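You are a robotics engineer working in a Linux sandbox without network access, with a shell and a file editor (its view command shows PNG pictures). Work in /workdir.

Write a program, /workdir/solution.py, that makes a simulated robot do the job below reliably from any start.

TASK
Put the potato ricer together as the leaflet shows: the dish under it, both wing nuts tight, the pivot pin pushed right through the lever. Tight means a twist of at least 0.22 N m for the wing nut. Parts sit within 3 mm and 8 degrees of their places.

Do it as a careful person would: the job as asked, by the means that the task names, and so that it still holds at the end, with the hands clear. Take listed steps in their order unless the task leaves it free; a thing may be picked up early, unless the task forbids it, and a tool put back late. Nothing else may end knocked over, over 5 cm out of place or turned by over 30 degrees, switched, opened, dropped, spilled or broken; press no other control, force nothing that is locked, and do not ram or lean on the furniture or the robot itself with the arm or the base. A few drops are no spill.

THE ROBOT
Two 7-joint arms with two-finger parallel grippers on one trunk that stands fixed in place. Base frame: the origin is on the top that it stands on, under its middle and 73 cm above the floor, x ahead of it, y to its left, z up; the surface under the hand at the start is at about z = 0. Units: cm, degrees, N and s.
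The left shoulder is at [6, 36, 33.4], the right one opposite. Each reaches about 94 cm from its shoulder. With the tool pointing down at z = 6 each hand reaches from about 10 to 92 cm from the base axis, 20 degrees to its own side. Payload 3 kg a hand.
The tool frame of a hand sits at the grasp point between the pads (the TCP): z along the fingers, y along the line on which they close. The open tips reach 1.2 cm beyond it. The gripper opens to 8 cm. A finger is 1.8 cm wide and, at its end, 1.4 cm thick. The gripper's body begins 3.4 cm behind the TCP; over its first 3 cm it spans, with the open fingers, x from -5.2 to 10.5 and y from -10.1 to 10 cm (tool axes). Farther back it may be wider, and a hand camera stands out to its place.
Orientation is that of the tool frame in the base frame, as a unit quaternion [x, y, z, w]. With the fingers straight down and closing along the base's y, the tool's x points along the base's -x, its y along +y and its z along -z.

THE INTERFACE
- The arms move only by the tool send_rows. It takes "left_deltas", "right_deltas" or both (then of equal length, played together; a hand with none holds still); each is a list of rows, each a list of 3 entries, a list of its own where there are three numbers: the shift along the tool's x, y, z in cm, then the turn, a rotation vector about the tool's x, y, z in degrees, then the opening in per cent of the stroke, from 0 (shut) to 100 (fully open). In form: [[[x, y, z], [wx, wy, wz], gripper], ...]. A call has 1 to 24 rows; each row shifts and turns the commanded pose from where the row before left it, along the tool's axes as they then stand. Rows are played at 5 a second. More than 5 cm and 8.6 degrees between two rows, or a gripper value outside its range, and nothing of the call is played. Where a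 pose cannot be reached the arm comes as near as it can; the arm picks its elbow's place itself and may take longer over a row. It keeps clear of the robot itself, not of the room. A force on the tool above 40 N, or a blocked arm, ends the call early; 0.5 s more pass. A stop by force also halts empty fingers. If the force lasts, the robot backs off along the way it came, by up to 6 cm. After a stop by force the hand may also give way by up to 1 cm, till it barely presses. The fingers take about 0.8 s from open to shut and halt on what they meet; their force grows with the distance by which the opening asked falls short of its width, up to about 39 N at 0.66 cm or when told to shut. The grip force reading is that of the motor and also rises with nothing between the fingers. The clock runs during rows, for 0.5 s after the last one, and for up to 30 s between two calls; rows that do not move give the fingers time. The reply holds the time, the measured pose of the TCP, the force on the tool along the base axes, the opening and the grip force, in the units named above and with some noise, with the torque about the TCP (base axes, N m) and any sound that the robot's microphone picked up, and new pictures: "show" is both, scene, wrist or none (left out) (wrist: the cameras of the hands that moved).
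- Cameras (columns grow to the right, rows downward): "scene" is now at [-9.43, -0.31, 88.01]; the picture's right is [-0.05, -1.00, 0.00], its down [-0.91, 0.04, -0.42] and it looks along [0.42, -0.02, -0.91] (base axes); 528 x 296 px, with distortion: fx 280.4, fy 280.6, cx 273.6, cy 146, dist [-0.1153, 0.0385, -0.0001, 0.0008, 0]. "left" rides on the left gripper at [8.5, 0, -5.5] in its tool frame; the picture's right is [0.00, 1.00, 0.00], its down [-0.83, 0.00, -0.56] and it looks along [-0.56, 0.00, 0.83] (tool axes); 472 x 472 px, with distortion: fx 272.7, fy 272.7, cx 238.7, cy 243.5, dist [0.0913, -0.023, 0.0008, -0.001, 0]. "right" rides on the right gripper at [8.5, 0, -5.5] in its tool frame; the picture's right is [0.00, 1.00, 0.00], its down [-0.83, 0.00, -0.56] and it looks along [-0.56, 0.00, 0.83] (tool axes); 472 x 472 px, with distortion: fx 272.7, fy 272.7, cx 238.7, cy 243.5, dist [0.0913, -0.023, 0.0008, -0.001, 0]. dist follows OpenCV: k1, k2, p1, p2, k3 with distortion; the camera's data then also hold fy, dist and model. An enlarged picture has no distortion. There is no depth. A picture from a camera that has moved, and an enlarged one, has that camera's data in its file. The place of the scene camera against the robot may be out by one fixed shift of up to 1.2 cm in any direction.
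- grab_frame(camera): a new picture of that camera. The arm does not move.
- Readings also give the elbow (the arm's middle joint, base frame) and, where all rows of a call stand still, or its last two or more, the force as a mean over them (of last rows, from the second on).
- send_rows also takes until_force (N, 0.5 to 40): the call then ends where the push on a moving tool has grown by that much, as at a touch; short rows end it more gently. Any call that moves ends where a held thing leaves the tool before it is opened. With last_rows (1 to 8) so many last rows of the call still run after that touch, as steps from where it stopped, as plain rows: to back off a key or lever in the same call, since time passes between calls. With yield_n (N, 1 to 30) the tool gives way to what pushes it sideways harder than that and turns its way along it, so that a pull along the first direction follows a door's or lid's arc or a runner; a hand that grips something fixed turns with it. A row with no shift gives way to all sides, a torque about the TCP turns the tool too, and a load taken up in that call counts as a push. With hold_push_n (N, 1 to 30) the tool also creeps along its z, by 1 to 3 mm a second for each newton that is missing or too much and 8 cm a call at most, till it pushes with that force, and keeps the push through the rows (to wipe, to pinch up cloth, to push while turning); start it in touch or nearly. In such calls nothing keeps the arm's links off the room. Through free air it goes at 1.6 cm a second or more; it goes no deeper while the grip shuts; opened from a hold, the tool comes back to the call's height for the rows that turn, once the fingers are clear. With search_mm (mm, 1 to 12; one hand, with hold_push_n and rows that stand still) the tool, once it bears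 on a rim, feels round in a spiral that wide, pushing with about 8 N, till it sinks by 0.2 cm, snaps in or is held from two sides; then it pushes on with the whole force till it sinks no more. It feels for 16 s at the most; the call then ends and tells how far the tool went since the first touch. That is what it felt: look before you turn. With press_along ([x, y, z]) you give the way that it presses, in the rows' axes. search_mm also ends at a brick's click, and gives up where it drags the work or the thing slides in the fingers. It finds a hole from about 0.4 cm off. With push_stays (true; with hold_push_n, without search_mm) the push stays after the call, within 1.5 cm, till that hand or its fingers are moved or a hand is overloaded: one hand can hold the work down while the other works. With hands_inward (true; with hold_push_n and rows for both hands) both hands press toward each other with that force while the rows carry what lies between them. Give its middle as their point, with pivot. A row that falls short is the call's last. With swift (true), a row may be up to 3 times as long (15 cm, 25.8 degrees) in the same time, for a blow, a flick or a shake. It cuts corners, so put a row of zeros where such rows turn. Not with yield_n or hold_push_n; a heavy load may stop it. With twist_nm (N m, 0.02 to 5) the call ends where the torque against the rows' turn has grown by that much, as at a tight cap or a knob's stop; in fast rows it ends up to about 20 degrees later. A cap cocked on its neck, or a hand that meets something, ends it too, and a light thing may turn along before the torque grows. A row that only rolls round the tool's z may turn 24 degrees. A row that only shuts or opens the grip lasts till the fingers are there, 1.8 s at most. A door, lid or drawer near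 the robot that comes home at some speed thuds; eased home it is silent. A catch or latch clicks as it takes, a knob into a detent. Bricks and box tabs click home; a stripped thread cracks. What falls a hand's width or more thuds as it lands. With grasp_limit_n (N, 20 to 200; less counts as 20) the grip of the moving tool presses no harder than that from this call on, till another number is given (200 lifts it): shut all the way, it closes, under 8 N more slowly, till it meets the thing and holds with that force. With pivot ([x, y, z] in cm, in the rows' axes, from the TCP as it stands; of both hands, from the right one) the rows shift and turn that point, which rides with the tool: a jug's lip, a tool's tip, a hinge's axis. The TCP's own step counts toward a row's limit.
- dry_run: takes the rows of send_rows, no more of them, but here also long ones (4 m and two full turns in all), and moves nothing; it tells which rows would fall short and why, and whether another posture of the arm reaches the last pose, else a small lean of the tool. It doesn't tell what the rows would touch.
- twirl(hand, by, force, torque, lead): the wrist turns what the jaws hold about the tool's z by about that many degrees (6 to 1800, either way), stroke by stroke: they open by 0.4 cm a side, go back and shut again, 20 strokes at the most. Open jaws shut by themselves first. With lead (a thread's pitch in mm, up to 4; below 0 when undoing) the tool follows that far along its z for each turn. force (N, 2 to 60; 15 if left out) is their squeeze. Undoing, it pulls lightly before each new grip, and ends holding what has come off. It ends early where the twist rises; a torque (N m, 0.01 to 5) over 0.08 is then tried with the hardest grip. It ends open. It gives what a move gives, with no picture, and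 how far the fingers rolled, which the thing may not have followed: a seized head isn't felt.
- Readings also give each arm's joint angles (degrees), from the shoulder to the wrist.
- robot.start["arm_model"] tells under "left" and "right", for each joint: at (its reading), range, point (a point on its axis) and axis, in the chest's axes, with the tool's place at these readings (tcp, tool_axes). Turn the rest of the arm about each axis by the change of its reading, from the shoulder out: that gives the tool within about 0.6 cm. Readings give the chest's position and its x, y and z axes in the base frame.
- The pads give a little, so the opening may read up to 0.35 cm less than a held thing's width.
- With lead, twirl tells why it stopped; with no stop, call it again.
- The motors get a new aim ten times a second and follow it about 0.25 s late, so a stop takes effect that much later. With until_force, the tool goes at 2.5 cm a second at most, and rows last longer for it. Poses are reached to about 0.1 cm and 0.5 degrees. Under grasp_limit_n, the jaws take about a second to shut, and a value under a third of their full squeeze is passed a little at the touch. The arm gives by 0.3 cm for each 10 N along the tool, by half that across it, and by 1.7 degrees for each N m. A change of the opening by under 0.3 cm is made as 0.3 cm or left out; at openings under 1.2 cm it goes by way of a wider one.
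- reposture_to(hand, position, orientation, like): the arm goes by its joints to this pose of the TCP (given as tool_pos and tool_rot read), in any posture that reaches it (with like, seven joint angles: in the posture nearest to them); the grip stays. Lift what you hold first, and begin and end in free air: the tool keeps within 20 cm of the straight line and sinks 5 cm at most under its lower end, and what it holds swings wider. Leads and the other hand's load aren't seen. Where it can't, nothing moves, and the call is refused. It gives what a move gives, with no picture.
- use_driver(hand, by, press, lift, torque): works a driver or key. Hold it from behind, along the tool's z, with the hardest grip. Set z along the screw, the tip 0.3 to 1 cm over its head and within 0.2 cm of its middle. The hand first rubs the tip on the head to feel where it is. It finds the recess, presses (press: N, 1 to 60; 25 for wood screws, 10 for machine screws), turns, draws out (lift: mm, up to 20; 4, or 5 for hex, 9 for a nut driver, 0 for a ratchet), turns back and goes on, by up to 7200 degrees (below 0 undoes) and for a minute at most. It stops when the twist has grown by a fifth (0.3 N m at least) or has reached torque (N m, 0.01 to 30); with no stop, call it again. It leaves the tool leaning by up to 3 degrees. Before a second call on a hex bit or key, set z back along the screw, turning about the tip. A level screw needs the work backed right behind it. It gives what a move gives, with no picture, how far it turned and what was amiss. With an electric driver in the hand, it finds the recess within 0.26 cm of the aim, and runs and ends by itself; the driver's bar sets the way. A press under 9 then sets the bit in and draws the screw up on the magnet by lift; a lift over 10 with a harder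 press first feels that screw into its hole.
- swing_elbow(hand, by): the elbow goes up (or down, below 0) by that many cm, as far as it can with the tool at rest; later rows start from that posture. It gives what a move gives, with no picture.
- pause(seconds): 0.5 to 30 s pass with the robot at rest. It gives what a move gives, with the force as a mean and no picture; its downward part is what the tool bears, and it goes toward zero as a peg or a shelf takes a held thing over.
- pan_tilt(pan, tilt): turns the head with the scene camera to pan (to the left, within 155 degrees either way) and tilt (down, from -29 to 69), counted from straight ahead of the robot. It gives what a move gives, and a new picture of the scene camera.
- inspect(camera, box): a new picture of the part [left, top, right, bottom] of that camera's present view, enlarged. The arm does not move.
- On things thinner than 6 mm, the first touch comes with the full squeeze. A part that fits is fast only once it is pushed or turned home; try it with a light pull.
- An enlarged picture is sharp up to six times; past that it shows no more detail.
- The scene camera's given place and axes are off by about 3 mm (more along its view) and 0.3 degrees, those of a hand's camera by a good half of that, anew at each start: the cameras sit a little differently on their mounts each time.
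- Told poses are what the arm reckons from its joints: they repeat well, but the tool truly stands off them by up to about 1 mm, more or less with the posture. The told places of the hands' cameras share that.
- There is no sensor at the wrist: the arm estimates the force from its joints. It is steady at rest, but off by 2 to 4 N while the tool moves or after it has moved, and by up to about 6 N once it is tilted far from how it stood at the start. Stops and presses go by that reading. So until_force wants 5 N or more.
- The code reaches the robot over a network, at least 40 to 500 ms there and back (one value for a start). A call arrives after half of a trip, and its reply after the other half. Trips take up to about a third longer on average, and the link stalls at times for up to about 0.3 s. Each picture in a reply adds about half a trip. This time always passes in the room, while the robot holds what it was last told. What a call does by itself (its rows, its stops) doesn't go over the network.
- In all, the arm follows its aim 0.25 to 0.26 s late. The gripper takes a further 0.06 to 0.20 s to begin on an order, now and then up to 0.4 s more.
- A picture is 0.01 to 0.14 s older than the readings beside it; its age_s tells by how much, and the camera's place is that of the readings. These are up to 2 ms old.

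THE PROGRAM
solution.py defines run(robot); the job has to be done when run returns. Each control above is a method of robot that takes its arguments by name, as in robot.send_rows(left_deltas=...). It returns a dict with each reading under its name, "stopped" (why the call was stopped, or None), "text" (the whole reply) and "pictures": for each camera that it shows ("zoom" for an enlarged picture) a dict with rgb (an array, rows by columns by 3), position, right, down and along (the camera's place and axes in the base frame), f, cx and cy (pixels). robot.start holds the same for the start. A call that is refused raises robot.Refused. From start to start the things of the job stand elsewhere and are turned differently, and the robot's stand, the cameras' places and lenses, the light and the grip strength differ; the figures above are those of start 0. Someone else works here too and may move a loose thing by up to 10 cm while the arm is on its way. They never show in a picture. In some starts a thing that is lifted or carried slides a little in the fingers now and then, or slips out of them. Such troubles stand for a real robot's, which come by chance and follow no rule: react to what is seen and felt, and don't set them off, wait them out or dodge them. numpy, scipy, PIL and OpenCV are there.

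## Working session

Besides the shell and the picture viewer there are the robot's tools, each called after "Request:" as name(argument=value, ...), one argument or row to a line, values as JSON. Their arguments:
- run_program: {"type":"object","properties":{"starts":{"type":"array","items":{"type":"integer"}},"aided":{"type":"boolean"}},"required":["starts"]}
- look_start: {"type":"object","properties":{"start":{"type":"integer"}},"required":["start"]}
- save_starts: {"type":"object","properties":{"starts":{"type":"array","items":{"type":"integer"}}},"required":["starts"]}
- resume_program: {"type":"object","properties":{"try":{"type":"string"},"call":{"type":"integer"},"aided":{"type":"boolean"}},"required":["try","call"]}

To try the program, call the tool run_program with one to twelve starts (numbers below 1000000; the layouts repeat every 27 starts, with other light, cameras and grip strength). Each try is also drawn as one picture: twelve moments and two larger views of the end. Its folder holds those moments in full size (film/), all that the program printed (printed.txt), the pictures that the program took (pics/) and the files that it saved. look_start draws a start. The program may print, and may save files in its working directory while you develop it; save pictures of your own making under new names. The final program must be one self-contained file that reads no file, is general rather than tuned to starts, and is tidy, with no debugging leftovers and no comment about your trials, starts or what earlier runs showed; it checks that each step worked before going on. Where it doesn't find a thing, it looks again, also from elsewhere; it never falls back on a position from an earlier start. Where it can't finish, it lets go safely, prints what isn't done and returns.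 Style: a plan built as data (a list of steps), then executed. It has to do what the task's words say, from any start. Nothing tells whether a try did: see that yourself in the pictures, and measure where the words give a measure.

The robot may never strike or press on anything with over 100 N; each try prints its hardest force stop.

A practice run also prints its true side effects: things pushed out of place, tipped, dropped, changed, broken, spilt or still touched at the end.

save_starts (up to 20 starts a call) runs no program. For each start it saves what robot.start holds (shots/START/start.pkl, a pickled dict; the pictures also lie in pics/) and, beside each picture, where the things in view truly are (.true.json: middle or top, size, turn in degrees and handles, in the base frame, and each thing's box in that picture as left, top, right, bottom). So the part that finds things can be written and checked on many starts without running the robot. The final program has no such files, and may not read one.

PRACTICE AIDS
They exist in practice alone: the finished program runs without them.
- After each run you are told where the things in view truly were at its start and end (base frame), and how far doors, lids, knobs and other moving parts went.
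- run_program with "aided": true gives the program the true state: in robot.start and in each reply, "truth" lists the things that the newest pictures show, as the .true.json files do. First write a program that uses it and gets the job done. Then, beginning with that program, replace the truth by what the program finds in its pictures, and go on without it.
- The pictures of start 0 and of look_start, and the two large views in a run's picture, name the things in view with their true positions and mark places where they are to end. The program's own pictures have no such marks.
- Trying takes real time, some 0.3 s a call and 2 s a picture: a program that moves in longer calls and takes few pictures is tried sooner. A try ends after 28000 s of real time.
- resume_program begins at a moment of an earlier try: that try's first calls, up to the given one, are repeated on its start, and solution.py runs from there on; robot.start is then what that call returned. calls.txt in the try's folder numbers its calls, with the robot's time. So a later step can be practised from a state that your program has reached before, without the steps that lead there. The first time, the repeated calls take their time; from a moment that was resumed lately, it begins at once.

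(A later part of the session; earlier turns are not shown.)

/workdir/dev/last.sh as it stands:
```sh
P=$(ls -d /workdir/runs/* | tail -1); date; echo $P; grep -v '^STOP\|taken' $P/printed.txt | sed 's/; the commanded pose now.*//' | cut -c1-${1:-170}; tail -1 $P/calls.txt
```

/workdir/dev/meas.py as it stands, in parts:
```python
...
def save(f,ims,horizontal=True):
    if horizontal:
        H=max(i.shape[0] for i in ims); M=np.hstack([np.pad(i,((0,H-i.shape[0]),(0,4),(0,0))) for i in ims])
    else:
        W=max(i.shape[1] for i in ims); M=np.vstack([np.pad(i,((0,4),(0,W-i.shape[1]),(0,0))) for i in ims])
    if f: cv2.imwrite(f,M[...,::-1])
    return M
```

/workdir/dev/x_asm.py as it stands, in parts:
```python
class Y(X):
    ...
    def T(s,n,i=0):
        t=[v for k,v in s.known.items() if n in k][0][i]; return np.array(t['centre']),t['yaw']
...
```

```bash
cd /workdir; bash dev/last.sh 150 | grep -v 'stops so far\|16.2, 73'
```

```text
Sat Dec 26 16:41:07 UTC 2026
/workdir/runs/017_start11
165.7 yaw -87.8 F [1.1, 0.6, 2.8] Mz 0.07 w 1.8 None [-69.0, 1.0]
167.8 yaw -98.0 F [1.0, 2.0, 1.4] Mz 0.06 w 1.8 None [-69.0, -9.0]
169.9 yaw -107.8 F [0.4, 0.0, 1.4] Mz 0.08 w 1.8 None [-69.0, -19.0]
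172.1 yaw -117.5 F [1.5, 2.0, 1.0] Mz 0.19 w 1.8 None [-69.0, -26.0]
174.2 yaw -120.9 F [-1.0, -1.8, 4.3] Mz 0.06 w 1.8 None [-69.0, -26.0]
176.4 yaw -123.9 F [1.1, 1.8, 2.2] Mz -0.05 w 1.77 None [-69.0, -26.0]
178.5 yaw -126.9 F [-1.0, 1.4, 2.5] Mz 0.03 w 1.77 None [-69.0, -26.0]
180.7 yaw -130.0 F [2.1, 2.0, 1.6] Mz 0.01 w 1.73 None [-69.0, -26.0]
182.8 yaw -133.1 F [1.6, 2.2, 1.3] Mz 0.01 w 1.7 None [-69.0, -26.0]
184.9 yaw -136.1 F [1.0, 0.1, 3.9] Mz 0.02 w 1.7 None [-69.0, -26.0]
187.1 yaw -138.8 F [1.7, 1.7, 2.9] Mz 0.12 w 1.7 None [-69.0, -26.0]
189.2 yaw -141.7 F [2.9, 2.3, 0.7] Mz 0.12 w 1.7 None [-69.0, -27.0]
191.2 yaw -144.7 F [2.4, 3.3, 0.3] Mz 0.22 w 1.7 None [-69.0, -30.0]
193.4 yaw -147.8 F [2.9, 4.5, 0.2] Mz 0.37 w 1.7 None [-69.0, -33.0]
195.4 yaw -150.3 F [3.1, 2.7, 1.1] Mz 0.37 w 1.7 None [-69.0, -34.0]
197.6 yaw -152.4 F [3.6, 7.1, -0.1] Mz 0.29 w 1.7 None [-69.0, -34.0]
199.7 yaw -154.3 F [0.0, 0.4, 0.6] Mz 0.28 w 1.73 None [-69.0, -36.0]
201.8 yaw -156.7 F [-0.8, -1.7, 1.3] Mz 0.19 w 1.73 None [-69.0, -36.0]
203.9 yaw -158.4 F [-0.3, -0.2, -0.1] Mz 0.28 w 1.73 None [-69.0, -37.0]
206.0 yaw -160.3 F [0.5, 0.6, 0.2] Mz 0.27 w 1.77 None [-69.0, -37.0]
208.2 yaw -162.2 F [0.0, -0.8, 1.0] Mz 0.43 w 1.77 None [-69.0, -38.0]
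210.4 yaw -164.3 F [-0.6, -1.5, 5.0] Mz 0.41 w 1.77 None [-69.0, -40.0]
212.5 yaw -166.4 F [1.2, 3.9, -3.2] Mz 0.34 w 1.77 None [-69.0, -42.0]
214.6 yaw -168.1 F [-0.7, -0.5, -0.4] Mz 0.34 w 1.8 None [-69.0, -43.0]
216.7 yaw -169.9 F [-1.3, -2.4, 1.5] Mz 0.52 w 1.8 None [-69.0, -45.0]
218.8 yaw -172.0 F [-0.7, 0.4, 0.1] Mz 0.68 w 1.8 None [-69.0, -47.0]
220.9 yaw -173.8 F [-2.5, -3.1, -0.1] Mz 0.47 w 1.8 None [-69.0, -49.0]
223.0 yaw -176.0 F [-3.2, -4.0, 1.1] Mz 0.65 w 1.8 None [-69.0, -51.0]
225.2 yaw -177.7 F [-3.3, -4.9, 1.9] Mz 0.79 w 1.8 None [-69.0, -52.0]
227.3 yaw -179.7 F [-3.4, -4.4, 0.7] Mz 0.6 w 1.8 None [-69.0, -54.0]
229.4 yaw 178.4 F [-3.7, -4.6, 1.1] Mz 0.64 w 1.8 None [-69.0, -56.0]
231.5 yaw 176.4 F [-3.0, -4.8, 1.0] Mz 0.8 w 1.8 None [-69.0, -57.0]
233.6 yaw 174.4 F [-2.7, -4.9, 1.2] Mz 0.83 w 1.84 None [-69.0, -59.0]
235.8 yaw 172.7 F [-2.9, -5.5, 1.6] Mz 0.74 w 1.84 None [-69.0, -61.0]
237.9 yaw 170.3 F [-2.6, -4.6, 0.2] Mz 0.85 w 1.84 None [-69.0, -63.0]
140 238.3 s grab_frame
```

```bash
cd /workdir; python3 - <<'E'
import pickle,sys
sys.path.insert(0,'dev')
from meas import *
L=pickle.load(open('runs/005_start0/log.pkl','rb'))
save('tmp/a.png',[save(None,[L[i]['pic']['rgb'] for i in r]) for r in((0,1,2),(3,4,5),(6,7,8))],False)
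for s in range(27):
    d=pickle.load(open(f'shots/{s}/start.pkl','rb'))
    print(s,d['left_tool_pos'],d['right_tool_pos'],d['head pan, tilt'],d['left_tool_rot'],np.round(d['right_joint angles']).tolist())
E
```

```text
0 [58.75, 7.51, 29.61] [47.83, -37.04, 31.52] [-2.7, 65.0] [0.0, 1.0, 0.0, 0.0] [-2.0, -21.0, 0.0, 144.0, 0.0, 58.0, -2.0]
1 [48.51, -0.4, 30.43] [42.85, -49.31, 33.61] [-48.1, 68.8] [-0.001, 1.0, 0.0, 0.0] [-21.0, -28.0, 1.0, 146.0, 1.0, 62.0, -20.0]
2 [54.61, -9.75, 27.01] [36.93, -44.93, 30.45] [-17.4, 64.5] [0.0, 1.0, 0.0, 0.001] [-21.0, -40.0, 4.0, 160.0, 3.0, 61.0, -19.0]
3 [54.87, -11.1, 35.14] [46.68, -49.06, 35.85] [-33.5, 63.3] [0.0, 1.0, -0.001, 0.0] [-17.0, -22.0, -0.0, 138.0, -0.0, 64.0, -18.0]
4 [40.82, 50.62, 25.93] [57.2, 7.49, 35.09] [35.5, 64.9] [0.001, 1.0, 0.0, 0.0] [37.0, 22.0, 4.0, 86.0, -1.0, 72.0, 41.0]
5 [55.44, -2.63, 34.67] [38.48, -40.51, 34.79] [-17.5, 66.0] [0.0, 1.0, 0.0, -0.001] [-7.0, -41.0, -1.0, 154.0, -1.0, 68.0, -7.0]
6 [60.23, -0.09, 29.15] [34.66, -44.56, 29.7] [-26.5, 65.1] [0.0, 1.0, 0.0, 0.0] [4.0, -48.0, -20.0, 163.0, -17.0, 64.0, -2.0]
7 [55.51, -0.76, 32.15] [35.54, -39.69, 34.46] [-16.6, 63.1] [0.0, 1.0, 0.001, 0.0] [-4.0, -48.0, -3.0, 158.0, -2.0, 70.0, -5.0]
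8 [33.1, 47.09, 29.44] [59.52, 6.97, 33.11] [33.7, 64.0] [0.0, 1.0, 0.0, 0.0] [34.0, 25.0, 5.0, 84.0, -2.0, 71.0, 40.0]
9 [62.91, -6.37, 30.76] [34.67, -47.51, 35.25] [-26.0, 63.7] [0.0, 1.0, 0.0, 0.0] [-20.0, -46.0, -2.0, 156.0, -2.0, 70.0, -20.0]
10 [55.71, -5.03, 30.34] [36.86, -52.13, 33.88] [-17.7, 62.4] [0.0, 1.0, 0.0, 0.0] [-28.0, -36.0, 1.0, 152.0, 0.0, 64.0, -28.0]
11 [19.26, 75.83, 30.35] [56.05, 0.88, 33.0] [27.1, 61.5] [0.0, 1.0, 0.0, 0.0] [32.0, 13.0, 5.0, 102.0, -1.0, 65.0, 37.0]
12 [46.49, 49.79, 29.65] [48.4, 3.08, 35.78] [39.8, 63.5] [0.001, 1.0, 0.0, 0.0] [37.0, 4.0, 6.0, 110.0, -0.0, 66.0, 43.0]
13 [51.79, -7.33, 31.51] [35.09, -40.3, 29.64] [-18.5, 65.6] [0.0, 1.0, 0.0, 0.0] [5.0, -47.0, -13.0, 164.0, -11.0, 63.0, 1.0]
14 [44.03, 47.25, 35.82] [48.47, 2.22, 31.56] [31.5, 63.9] [0.0, 1.0, 0.0, 0.0] [38.0, 5.0, 4.0, 115.0, -0.0, 60.0, 42.0]
15 [6.9, 77.96, 29.49] [63.85, 2.52, 33.64] [21.1, 64.3] [0.0, 1.0, 0.0, 0.0] [30.0, 27.0, 5.0, 81.0, -2.0, 73.0, 35.0]
16 [65.49, -6.88, 25.65] [37.66, -56.66, 26.95] [-26.4, 64.7] [-0.002, 1.0, 0.0, -0.001] [-35.0, -25.0, 2.0, 154.0, 1.0, 51.0, -34.0]
17 [55.02, -3.75, 35.05] [41.46, -51.21, 30.9] [-36.0, 62.6] [0.0, 1.0, 0.0, 0.0] [-24.0, -27.0, 1.0, 150.0, 1.0, 58.0, -24.0]
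18 [57.79, -1.56, 32.46] [42.44, -52.07, 25.78] [-33.3, 64.4] [-0.001, 1.0, 0.0, -0.001] [-26.0, -20.0, 2.0, 152.0, 1.0, 48.0, -24.0]
19 [48.48, -1.95, 26.79] [34.58, -39.04, 35.62] [-14.8, 66.0] [0.0, 1.0, 0.0, 0.0] [-2.0, -51.0, -4.0, 158.0, -3.0, 73.0, -3.0]
20 [36.2, 53.06, 33.16] [55.24, 8.9, 29.45] [31.1, 64.3] [0.003, 1.0, 0.001, -0.002] [38.0, 22.0, 5.0, 94.0, -2.0, 64.0, 44.0]
21 [48.51, -0.19, 34.06] [39.72, -47.02, 32.23] [-22.3, 65.1] [0.0, 1.0, 0.0, 0.0] [-19.0, -34.0, 1.0, 153.0, 0.0, 61.0, -18.0]
22 [55.18, -9.46, 27.22] [34.52, -49.83, 33.18] [-51.9, 59.6] [0.0, 1.0, 0.001, 0.0] [-26.0, -43.0, -0.0, 157.0, -0.0, 66.0, -26.0]
23 [50.87, -8.15, 35.82] [40.32, -44.68, 35.55] [-29.2, 65.0] [0.0, 1.0, 0.0, 0.0] [-14.0, -36.0, -1.0, 149.0, -0.0, 67.0, -14.0]
24 [6.88, 77.94, 35.45] [62.61, 3.62, 25.63] [20.9, 65.8] [0.0, 1.0, 0.0, 0.0] [30.0, 29.0, 6.0, 89.0, -3.0, 62.0, 37.0]
25 [45.08, 49.85, 31.56] [47.68, 9.14, 27.26] [31.8, 62.6] [0.0, 1.0, 0.0, 0.0] [43.0, 15.0, 4.0, 108.0, -1.0, 57.0, 48.0]
26 [59.82, -3.47, 32.61] [33.86, -45.36, 28.0] [-21.6, 65.3] [0.0, 1.0, 0.0, 0.0] [5.0, -49.0, -25.0, 166.0, -21.0, 62.0, -2.0]
```

View /workdir/tmp/a.png

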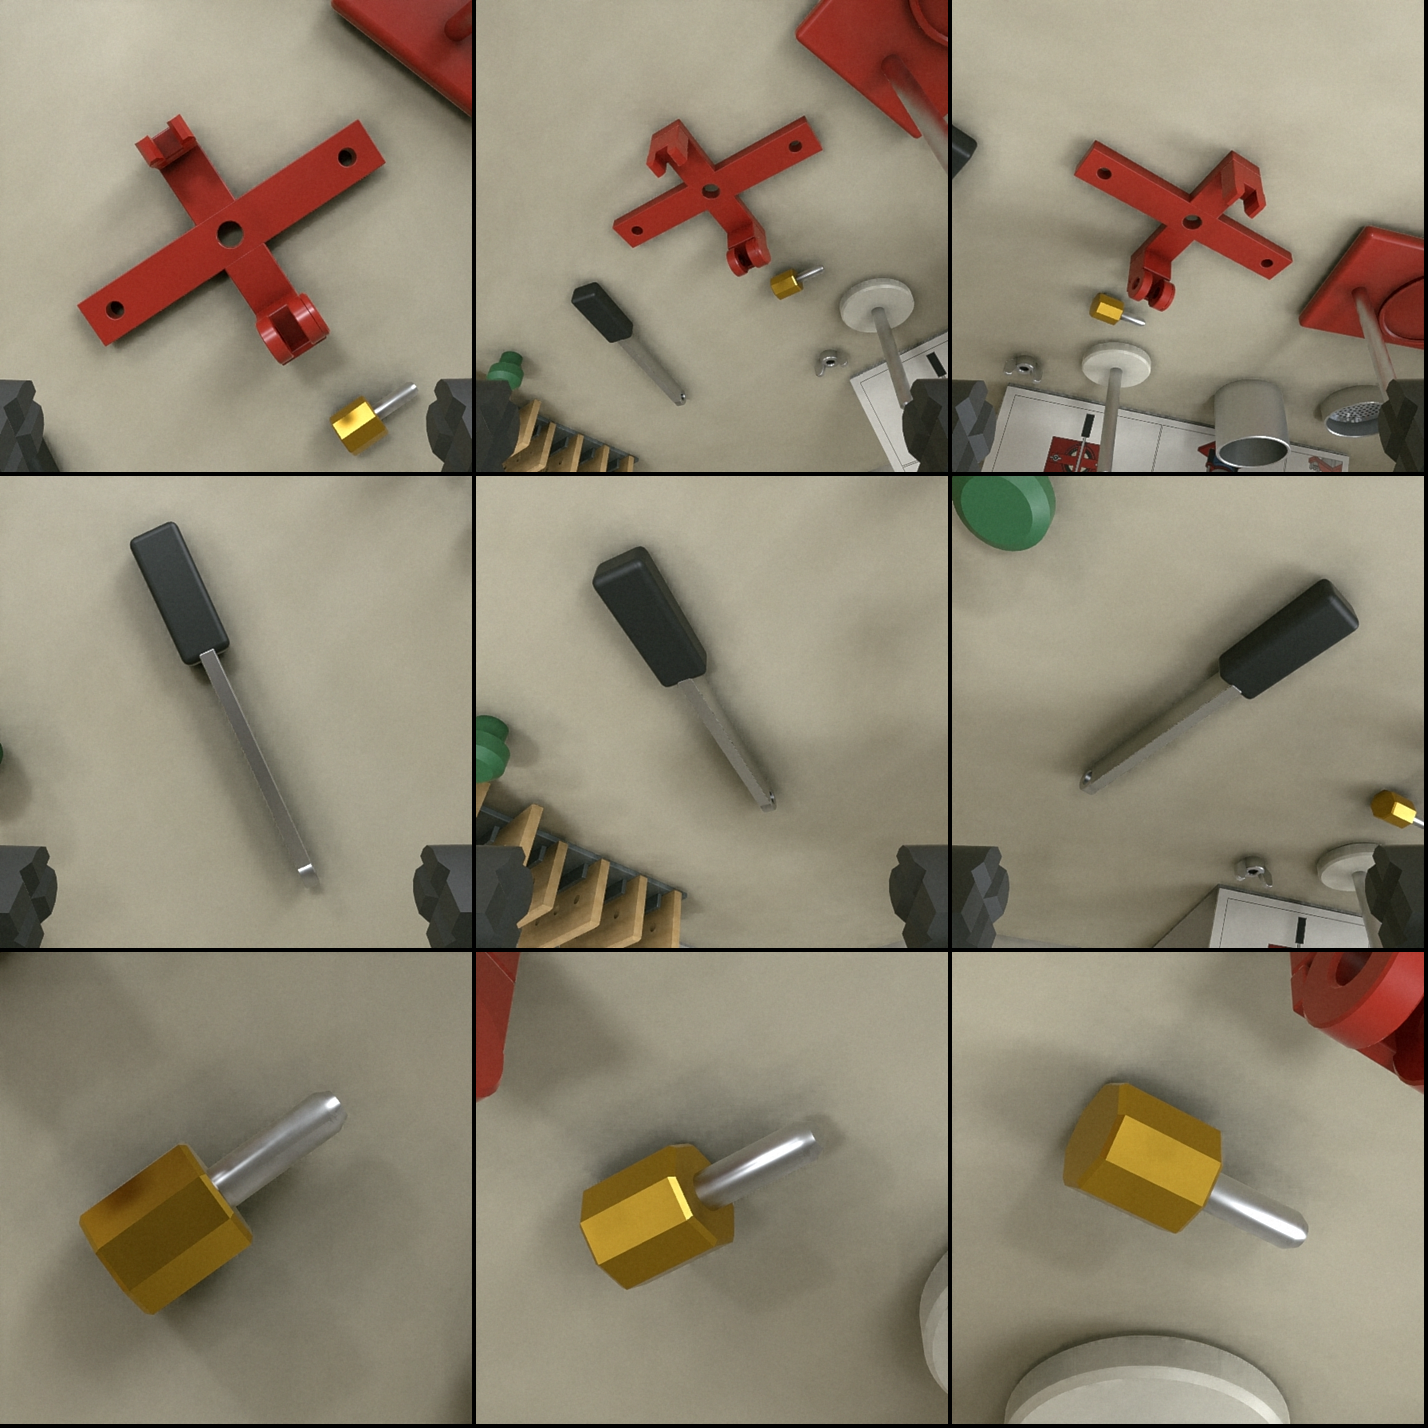

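```bash
cd /workdir; python3 - <<'E'
import pickle,sys,numpy as np
from scipy.spatial.transform import Rotation as Rot
np.set_printoptions(precision=3,suppress=True,linewidth=200)
for s in range(0,27,2):
    d=pickle.load(open(f'shots/{s}/start.pkl','rb'))
    o=[]
    for h in('left','right'):
        p=d['pictures'][h];R=Rot.from_quat(d[h+'_tool_rot']).as_matrix()
        o+=[R.T@(np.array(p['position'])-d[h+'_tool_pos']),R.T@p['along'],round(p['f']),p['rgb'].shape[:2]]
    p=d['pictures']['scene']
    print(s,*o,p['position'],round(p['f']),p['rgb'].shape[:2],d['chest position'])
print(d['pictures']['left'].keys())
L=pickle.load(open('runs/005_start0/log.pkl','rb'))
for l in L[:8]: print(l['box'],{k:v for k,v in l['pic'].items() if k!='rgb'})
print(d['arm_model']['left'])
E
```

```text
0 [ 8.47  0.07 -5.44] [-0.562  0.001  0.827] 273 (472, 472) [ 8.421 -0.037 -5.543] [-0.562  0.001  0.827] 273 (472, 472) [-9.43 -0.31 88.01] 280 (296, 528) [0.01, -0.01, 33.4]
2 [ 8.429  0.05  -5.447] [-0.563  0.001  0.827] 273 (472, 472) [ 8.451 -0.09  -5.533] [-0.563  0.001  0.826] 273 (472, 472) [-9.66 -1.99 88.06] 206 (296, 528) [0.0, -0.01, 33.42]
4 [ 8.44  -0.027 -5.43 ] [-0.562  0.001  0.827] 273 (472, 472) [ 8.513 -0.057 -5.516] [-0.563 -0.001  0.826] 273 (472, 472) [-10.64   3.83  88.02] 236 (296, 528) [0.0, -0.0, 33.4]
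6 [ 8.5   0.07 -5.43] [-0.563  0.001  0.827] 273 (472, 472) [ 8.44  -0.029 -5.54 ] [-0.562  0.001  0.827] 273 (472, 472) [-10.13  -2.92  87.99] 277 (296, 528) [0.0, -0.01, 33.4]
8 [ 8.43  0.03 -5.43] [-0.563  0.     0.826] 273 (472, 472) [ 8.47  -0.073 -5.54 ] [-0.563 -0.001  0.826] 273 (472, 472) [-10.41   3.73  88.14] 277 (296, 528) [0.01, -0.01, 33.42]
10 [ 8.5   0.11 -5.42] [-0.563 -0.     0.827] 273 (472, 472) [ 8.42   0.023 -5.54 ] [-0.562  0.001  0.827] 273 (472, 472) [-9.39 -2.1  88.31] 239 (296, 528) [-0.01, 0.0, 33.39]
12 [ 8.43   0.043 -5.44 ] [-0.563 -0.001  0.826] 273 (472, 472) [ 8.43 -0.07 -5.52] [-0.563 -0.002  0.826] 273 (472, 472) [-10.79   4.35  88.18] 222 (296, 528) [-0.02, 0.0, 33.41]
14 [ 8.58  0.03 -5.43] [-0.561  0.     0.828] 273 (472, 472) [ 8.48  0.09 -5.52] [-0.561 -0.     0.827] 273 (472, 472) [-10.25   3.52  88.14] 251 (296, 528) [0.03, 0.02, 33.41]
16 [ 8.551 -0.026 -5.453] [-0.563  0.     0.826] 273 (472, 472) [ 8.55  0.01 -5.51] [-0.564  0.     0.826] 273 (472, 472) [-10.07  -2.95  88.05] 215 (296, 528) [0.01, 0.01, 33.4]
18 [ 8.581 -0.013 -5.413] [-0.562 -0.001  0.827] 273 (472, 472) [ 8.529  0.09  -5.537] [-0.562 -0.001  0.827] 273 (472, 472) [-10.44  -3.66  88.08] 238 (296, 528) [-0.01, 0.0, 33.42]
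20 [ 8.493  0.1   -5.446] [-0.564  0.     0.826] 273 (472, 472) [ 8.409  0.001 -5.557] [-0.562 -0.     0.827] 273 (472, 472) [-10.29   3.45  88.09] 232 (296, 528) [-0.01, -0.0, 33.39]
22 [ 8.51   0.071 -5.42 ] [-0.56  -0.     0.828] 273 (472, 472) [ 8.461  0.041 -5.523] [-0.561  0.     0.827] 273 (472, 472) [-11.48  -5.76  88.68] 205 (296, 528) [-0.0, -0.0, 33.4]
24 [ 8.48  0.06 -5.45] [-0.562 -0.001  0.827] 273 (472, 472) [ 8.44  -0.067 -5.57 ] [-0.562 -0.     0.828] 273 (472, 472) [-9.97  2.31 87.92] 210 (296, 528) [0.03, -0.0, 33.39]
26 [ 8.54 -0.03 -5.48] [-0.563  0.001  0.827] 273 (472, 472) [ 8.569  0.006 -5.527] [-0.563  0.002  0.826] 273 (472, 472) [-9.93 -2.41 87.99] 267 (296, 528) [-0.01, -0.02, 33.39]
dict_keys(['position', 'right', 'down', 'along', 'f', 'cx', 'cy', 'fy', 'dist', 'model', 'age_s', 'rgb'])
[108, 113, 368, 373] {'position': array([ 40.75, -31.36,  26.42]), 'right': array([0.   , 1.   , 0.002]), 'down': array([ 0.998, -0.   ,  0.068]), 'along': array([ 0.068,  0.002, -0.998]), 'f': 504.4, 'cx': 236.8, 'cy': 237.1, 'age_s': 0.038}
[108, 113, 368, 373] {'position': array([ 20.22, -31.48,  31.54]), 'right': array([-0.002,  1.   , -0.002]), 'down': array([0.753, 0.003, 0.658]), 'along': array([ 0.658,  0.   , -0.753]), 'f': 504.4, 'cx': 236.8, 'cy': 237.1, 'age_s': 0.042}
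[108, 113, 368, 373] {'position': array([ 34.43, -53.8 ,  26.97]), 'right': array([-0.939,  0.345,  0.   ]), 'down': array([0.248, 0.675, 0.695]), 'along': array([ 0.239,  0.653, -0.719]), 'f': 504.4, 'cx': 236.8, 'cy': 237.1, 'age_s': 0.039}
[98, 103, 378, 383] {'position': array([ 60.49, -38.88,  25.13]), 'right': array([0.001, 1.   , 0.003]), 'down': array([ 0.997, -0.001,  0.073]), 'along': array([ 0.073,  0.003, -0.997]), 'f': 469.6, 'cx': 236.7, 'cy': 237.0, 'age_s': 0.05}
[98, 103, 378, 383] {'position': array([ 43.77, -38.8 ,  19.99]), 'right': array([ 0.,  1., -0.]), 'down': array([ 0.716, -0.   ,  0.698]), 'along': array([ 0.698, -0.   , -0.716]), 'f': 469.6, 'cx': 236.7, 'cy': 237.0, 'age_s': 0.05}
[98, 103, 378, 383] {'position': array([ 55.89, -56.04,  19.96]), 'right': array([-0.937,  0.348, -0.002]), 'down': array([0.248, 0.67 , 0.7  ]), 'along': array([ 0.245,  0.656, -0.714]), 'f': 469.6, 'cx': 236.7, 'cy': 237.0, 'age_s': 0.031}
[193, 198, 283, 288] {'position': array([ 49.83, -24.04,  25.07]), 'right': array([0.003, 1.   , 0.008]), 'down': array([ 0.997, -0.004,  0.075]), 'along': array([ 0.075,  0.008, -0.997]), 'f': 1433.9, 'cx': 239.4, 'cy': 238.6, 'age_s': 0.032}
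[193, 198, 283, 288] {'position': array([ 33.2 , -24.04,  20.1 ]), 'right': array([-0.005,  1.   , -0.001]), 'down': array([0.719, 0.004, 0.695]), 'along': array([ 0.695,  0.003, -0.719]), 'f': 1433.9, 'cx': 239.4, 'cy': 238.6, 'age_s': 0.029}
{'at': [32.07, 21.48, 4.97, 90.21, -1.96, 68.41, 37.39], 'range': [[-164.0, 164.0], [-99.0, 99.0], [-164.0, 164.0], [6.0, 174.0], [-164.0, 164.0], [-33.0, 179.0], [-209.0, 119.0]], 'point': [[6.0, 36.0, 0.0], [6.0, 36.0, 0.0], [15.8, 29.86, 29.41], [21.91, 25.19, 26.4], [52.85, 1.88, 19.93], [52.85, 1.88, 19.93], [59.83, -3.47, 9.23]], 'axis': [[0.0, 0.0, -1.0], [0.531, 0.8474, 0.0], [-0.3103, 0.1944, -0.9306], [0.5972, 0.8014, -0.0317], [-0.7385, 0.5649, 0.3682], [0.6076, 0.7943, 0.0001], [0.0001, -0.0002, 1.0]], 'slides': [False, False, False, False, False, False, False], 'tcp': [59.83, -3.46, -0.77], 'tool_axes': [[-1.0, 0.0004, 0.0001], [0.0004, 1.0, 0.0002], [-0.0001, 0.0002, -1.0]]}
```

```bash
cd /workdir; python3 - <<'E'
import pickle,sys,numpy as np
from scipy.spatial.transform import Rotation as Rot
np.set_printoptions(precision=3,suppress=True,linewidth=200)
for r in('005_start0','006_start7','011_start7','012_start11'):
    L=pickle.load(open(f'runs/{r}/log.pkl','rb'));print(r)
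    last=None
    for l in L:
        h=l['cam']
        if h=='scene': continue
        d=l['state'];p=l['pic'];R=Rot.from_quat(d[h+'_tool_rot']).as_matrix()
        if d[h+'_tool_pos']==last: continue
        last=d[h+'_tool_pos']
        print(h,d[h+'_tool_pos'],R.T@(np.array(p['position'])-d[h+'_tool_pos']),R.T@p['along'],R.T@p['right'],l['box'],p['f'],p['cx'],p['cy'])
E
```

```text
005_start0
right [45.25, -31.37, 17.33] [ 8.479  0.012 -5.566] [-0.563  0.     0.826] [0.002 1.    0.001] [108, 113, 368, 373] 504.4 236.8 237.1
right [29.29, -31.47, 27.09] [ 8.461 -0.002 -5.521] [-0.562  0.     0.827] [ 0.  1. -0.] [108, 113, 368, 373] 504.4 236.8 237.1
right [37.55, -45.03, 22.94] [ 8.479 -0.09  -5.566] [-0.562 -0.001  0.827] [0.001 1.    0.002] [108, 113, 368, 373] 504.4 236.8 237.1
right [65.06, -38.88, 16.13] [ 8.47   0.015 -5.49 ] [-0.564  0.001  0.826] [ 0.     1.    -0.001] [98, 103, 378, 383] 469.6 236.7 237.0
right [53.03, -38.86, 16.05] [ 8.437  0.033 -5.486] [-0.563  0.003  0.826] [ 0.002  1.    -0.002] [98, 103, 378, 383] 469.6 236.7 237.0
right [59.08, -47.27, 16.01] [ 8.48  -0.086 -5.547] [-0.562  0.001  0.827] [ 0.001  1.    -0.   ] [98, 103, 378, 383] 469.6 236.7 237.0
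right [54.37, -24.01, 16.06] [ 8.438  0.03  -5.53 ] [-0.564  0.     0.826] [-0.001  1.    -0.   ] [193, 198, 283, 288] 1433.9 239.4 238.6
right [42.46, -23.99, 16.09] [ 8.447 -0.024 -5.521] [-0.563  0.002  0.827] [ 0.001  1.    -0.001] [193, 198, 283, 288] 1433.9 239.4 238.6
right [48.46, -32.54, 15.99] [ 8.469 -0.039 -5.586] [-0.562  0.     0.827] [0.002 1.    0.001] [193, 198, 283, 288] 1433.9 239.4 238.6
right [58.2, -16.3, 22.48] [ 8.396  0.005 -5.497] [-0.563  0.001  0.826] [0.002 1.    0.   ] [148, 153, 328, 333] 722.0 237.6 237.3
right [46.69, -16.33, 20.18] [ 8.424 -0.004 -5.537] [-0.561  0.003  0.828] [ 0.002  1.    -0.002] [148, 153, 328, 333] 722.0 237.6 237.3
right [48.33, -5.08, 17.81] [ 8.483 -0.01  -5.577] [-0.563  0.002  0.826] [ 0.001  1.    -0.002] [158, 163, 318, 323] 810.9 237.7 237.5
right [38.03, -5.08, 16.28] [ 8.441 -0.019 -5.517] [-0.563  0.004  0.826] [ 0.001  1.    -0.004] [158, 163, 318, 323] 810.9 237.7 237.5
right [37.65, 0.45, 15.99] [ 8.442 -0.028 -5.483] [-0.564  0.001  0.826] [ 0.     1.    -0.001] [158, 163, 318, 323] 810.9 237.7 237.5
right [25.73, 0.38, 16.04] [ 8.402 -0.027 -5.483] [-0.562  0.002  0.827] [ 0.     1.    -0.002] [158, 163, 318, 323] 810.9 237.7 237.5
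006_start7
left [41.93, -7.01, 20.06] [ 8.455 -0.012 -5.472] [-0.561  0.001  0.828] [-0.001  1.    -0.002] None 272.7 238.7 243.5
left [44.97, 8.27, 13.14] [ 8.485 -0.005 -5.489] [-0.565  0.     0.825] [-0.  1. -0.] [113, 118, 363, 368] 523.9 236.9 237.0
left [37.29, 8.26, 13.25] [ 8.472 -0.03  -5.453] [-0.563 -0.002  0.826] [-0.001  1.     0.001] [113, 118, 363, 368] 523.9 236.9 237.0
left [34.05, 13.94, 12.58] [ 8.428 -0.053 -5.416] [-0.565  0.001  0.825] [ 0.001  1.    -0.001] [193, 198, 283, 288] 1433.9 239.4 238.6
left [26.8, 16.76, 25.15] [ 8.466  0.053 -5.402] [-0.562 -0.002  0.827] [-0.002  1.     0.001] [178, 183, 298, 303] 1077.0 238.5 237.9
left [38.55, 23.65, 8.67] [ 8.441 -0.033 -5.494] [-0.566  0.002  0.825] [ 0.001  1.    -0.002] [198, 203, 278, 283] 1610.8 240.0 238.9
left [31.74, 23.02, 21.19] [ 8.44  -0.023 -5.442] [-0.563 -0.002  0.827] [-0.001  1.     0.001] [198, 203, 278, 283] 1610.8 240.0 238.9
left [16.9, 2.44, 19.32] [ 8.437  0.083 -5.476] [-0.563 -0.001  0.827] [-0.001  1.     0.   ] [158, 163, 318, 323] 810.9 237.7 237.5
left [12.04, 10.75, 27.89] [ 8.459  0.04  -5.427] [-0.562 -0.003  0.827] [-0.002  1.     0.002] [158, 163, 318, 323] 810.9 237.7 237.5
left [22.1, -14.02, 27.86] [ 8.454  0.044 -5.482] [-0.561 -0.001  0.828] [-0.002  1.    -0.   ] [138, 143, 338, 343] 651.1 237.2 237.2
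left [24.03, -3.4, 26.98] [ 8.495  0.086 -5.436] [-0.562 -0.002  0.827] [-0.002  1.     0.001] [193, 198, 283, 288] 1433.9 239.4 238.6
left [23.31, -17.31, 27.02] [ 8.513  0.072 -5.455] [-0.562 -0.     0.827] [0.    1.    0.001] [193, 198, 283, 288] 1433.9 239.4 238.6
left [31.16, -7.03, 27.57] [ 8.512  0.074 -5.471] [-0.562 -0.     0.827] [-0.001  1.     0.   ] [108, 113, 368, 373] 504.4 236.8 237.1
left [34.98, 4.97, 35.03] [ 8.522  0.06  -5.449] [-0.561 -0.001  0.828] [-0.     1.     0.001] None 272.7 238.7 243.5
011_start7
left [27.73, -16.1, 21.95] [ 8.476  0.044 -5.452] [-0.563  0.     0.827] [ 0.  1. -0.] None 272.7 238.7 243.5
left [27.72, -16.11, 7.74] [ 8.477  0.05  -5.432] [-0.562  0.     0.827] [-0.001  1.    -0.001] None 272.7 238.7 243.5
left [27.54, -16.11, 11.48] [ 8.472  0.07  -5.457] [-0.561 -0.002  0.828] [-0.     1.     0.002] None 272.7 238.7 243.5
left [23.68, -15.89, 16.42] [ 8.429  0.032 -5.475] [-0.563  0.001  0.827] [ 0.     1.    -0.001] None 272.7 238.7 243.5
left [23.7, -15.88, 25.49] [ 8.484  0.068 -5.42 ] [-0.562 -0.001  0.827] [0.    1.    0.002] None 272.7 238.7 243.5
012_start11
right [14.08, 10.92, 26.99] [ 8.546  0.015 -5.494] [-0.56   0.001  0.829] [0.002 1.    0.   ] None 272.7 238.7 243.5
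right [30.68, 25.27, 20.4] [ 8.564  0.041 -5.58 ] [-0.562 -0.001  0.827] [0.    1.    0.001] None 272.7 238.7 243.5
right [47.96, 3.24, 27.02] [ 8.571  0.083 -5.489] [-0.562  0.002  0.827] [-0.001  1.    -0.003] None 272.7 238.7 243.5
right [30.85, 22.65, 20.47] [ 8.506  0.051 -5.526] [-0.562 -0.002  0.827] [-0.     1.     0.002] None 272.7 238.7 243.5
```

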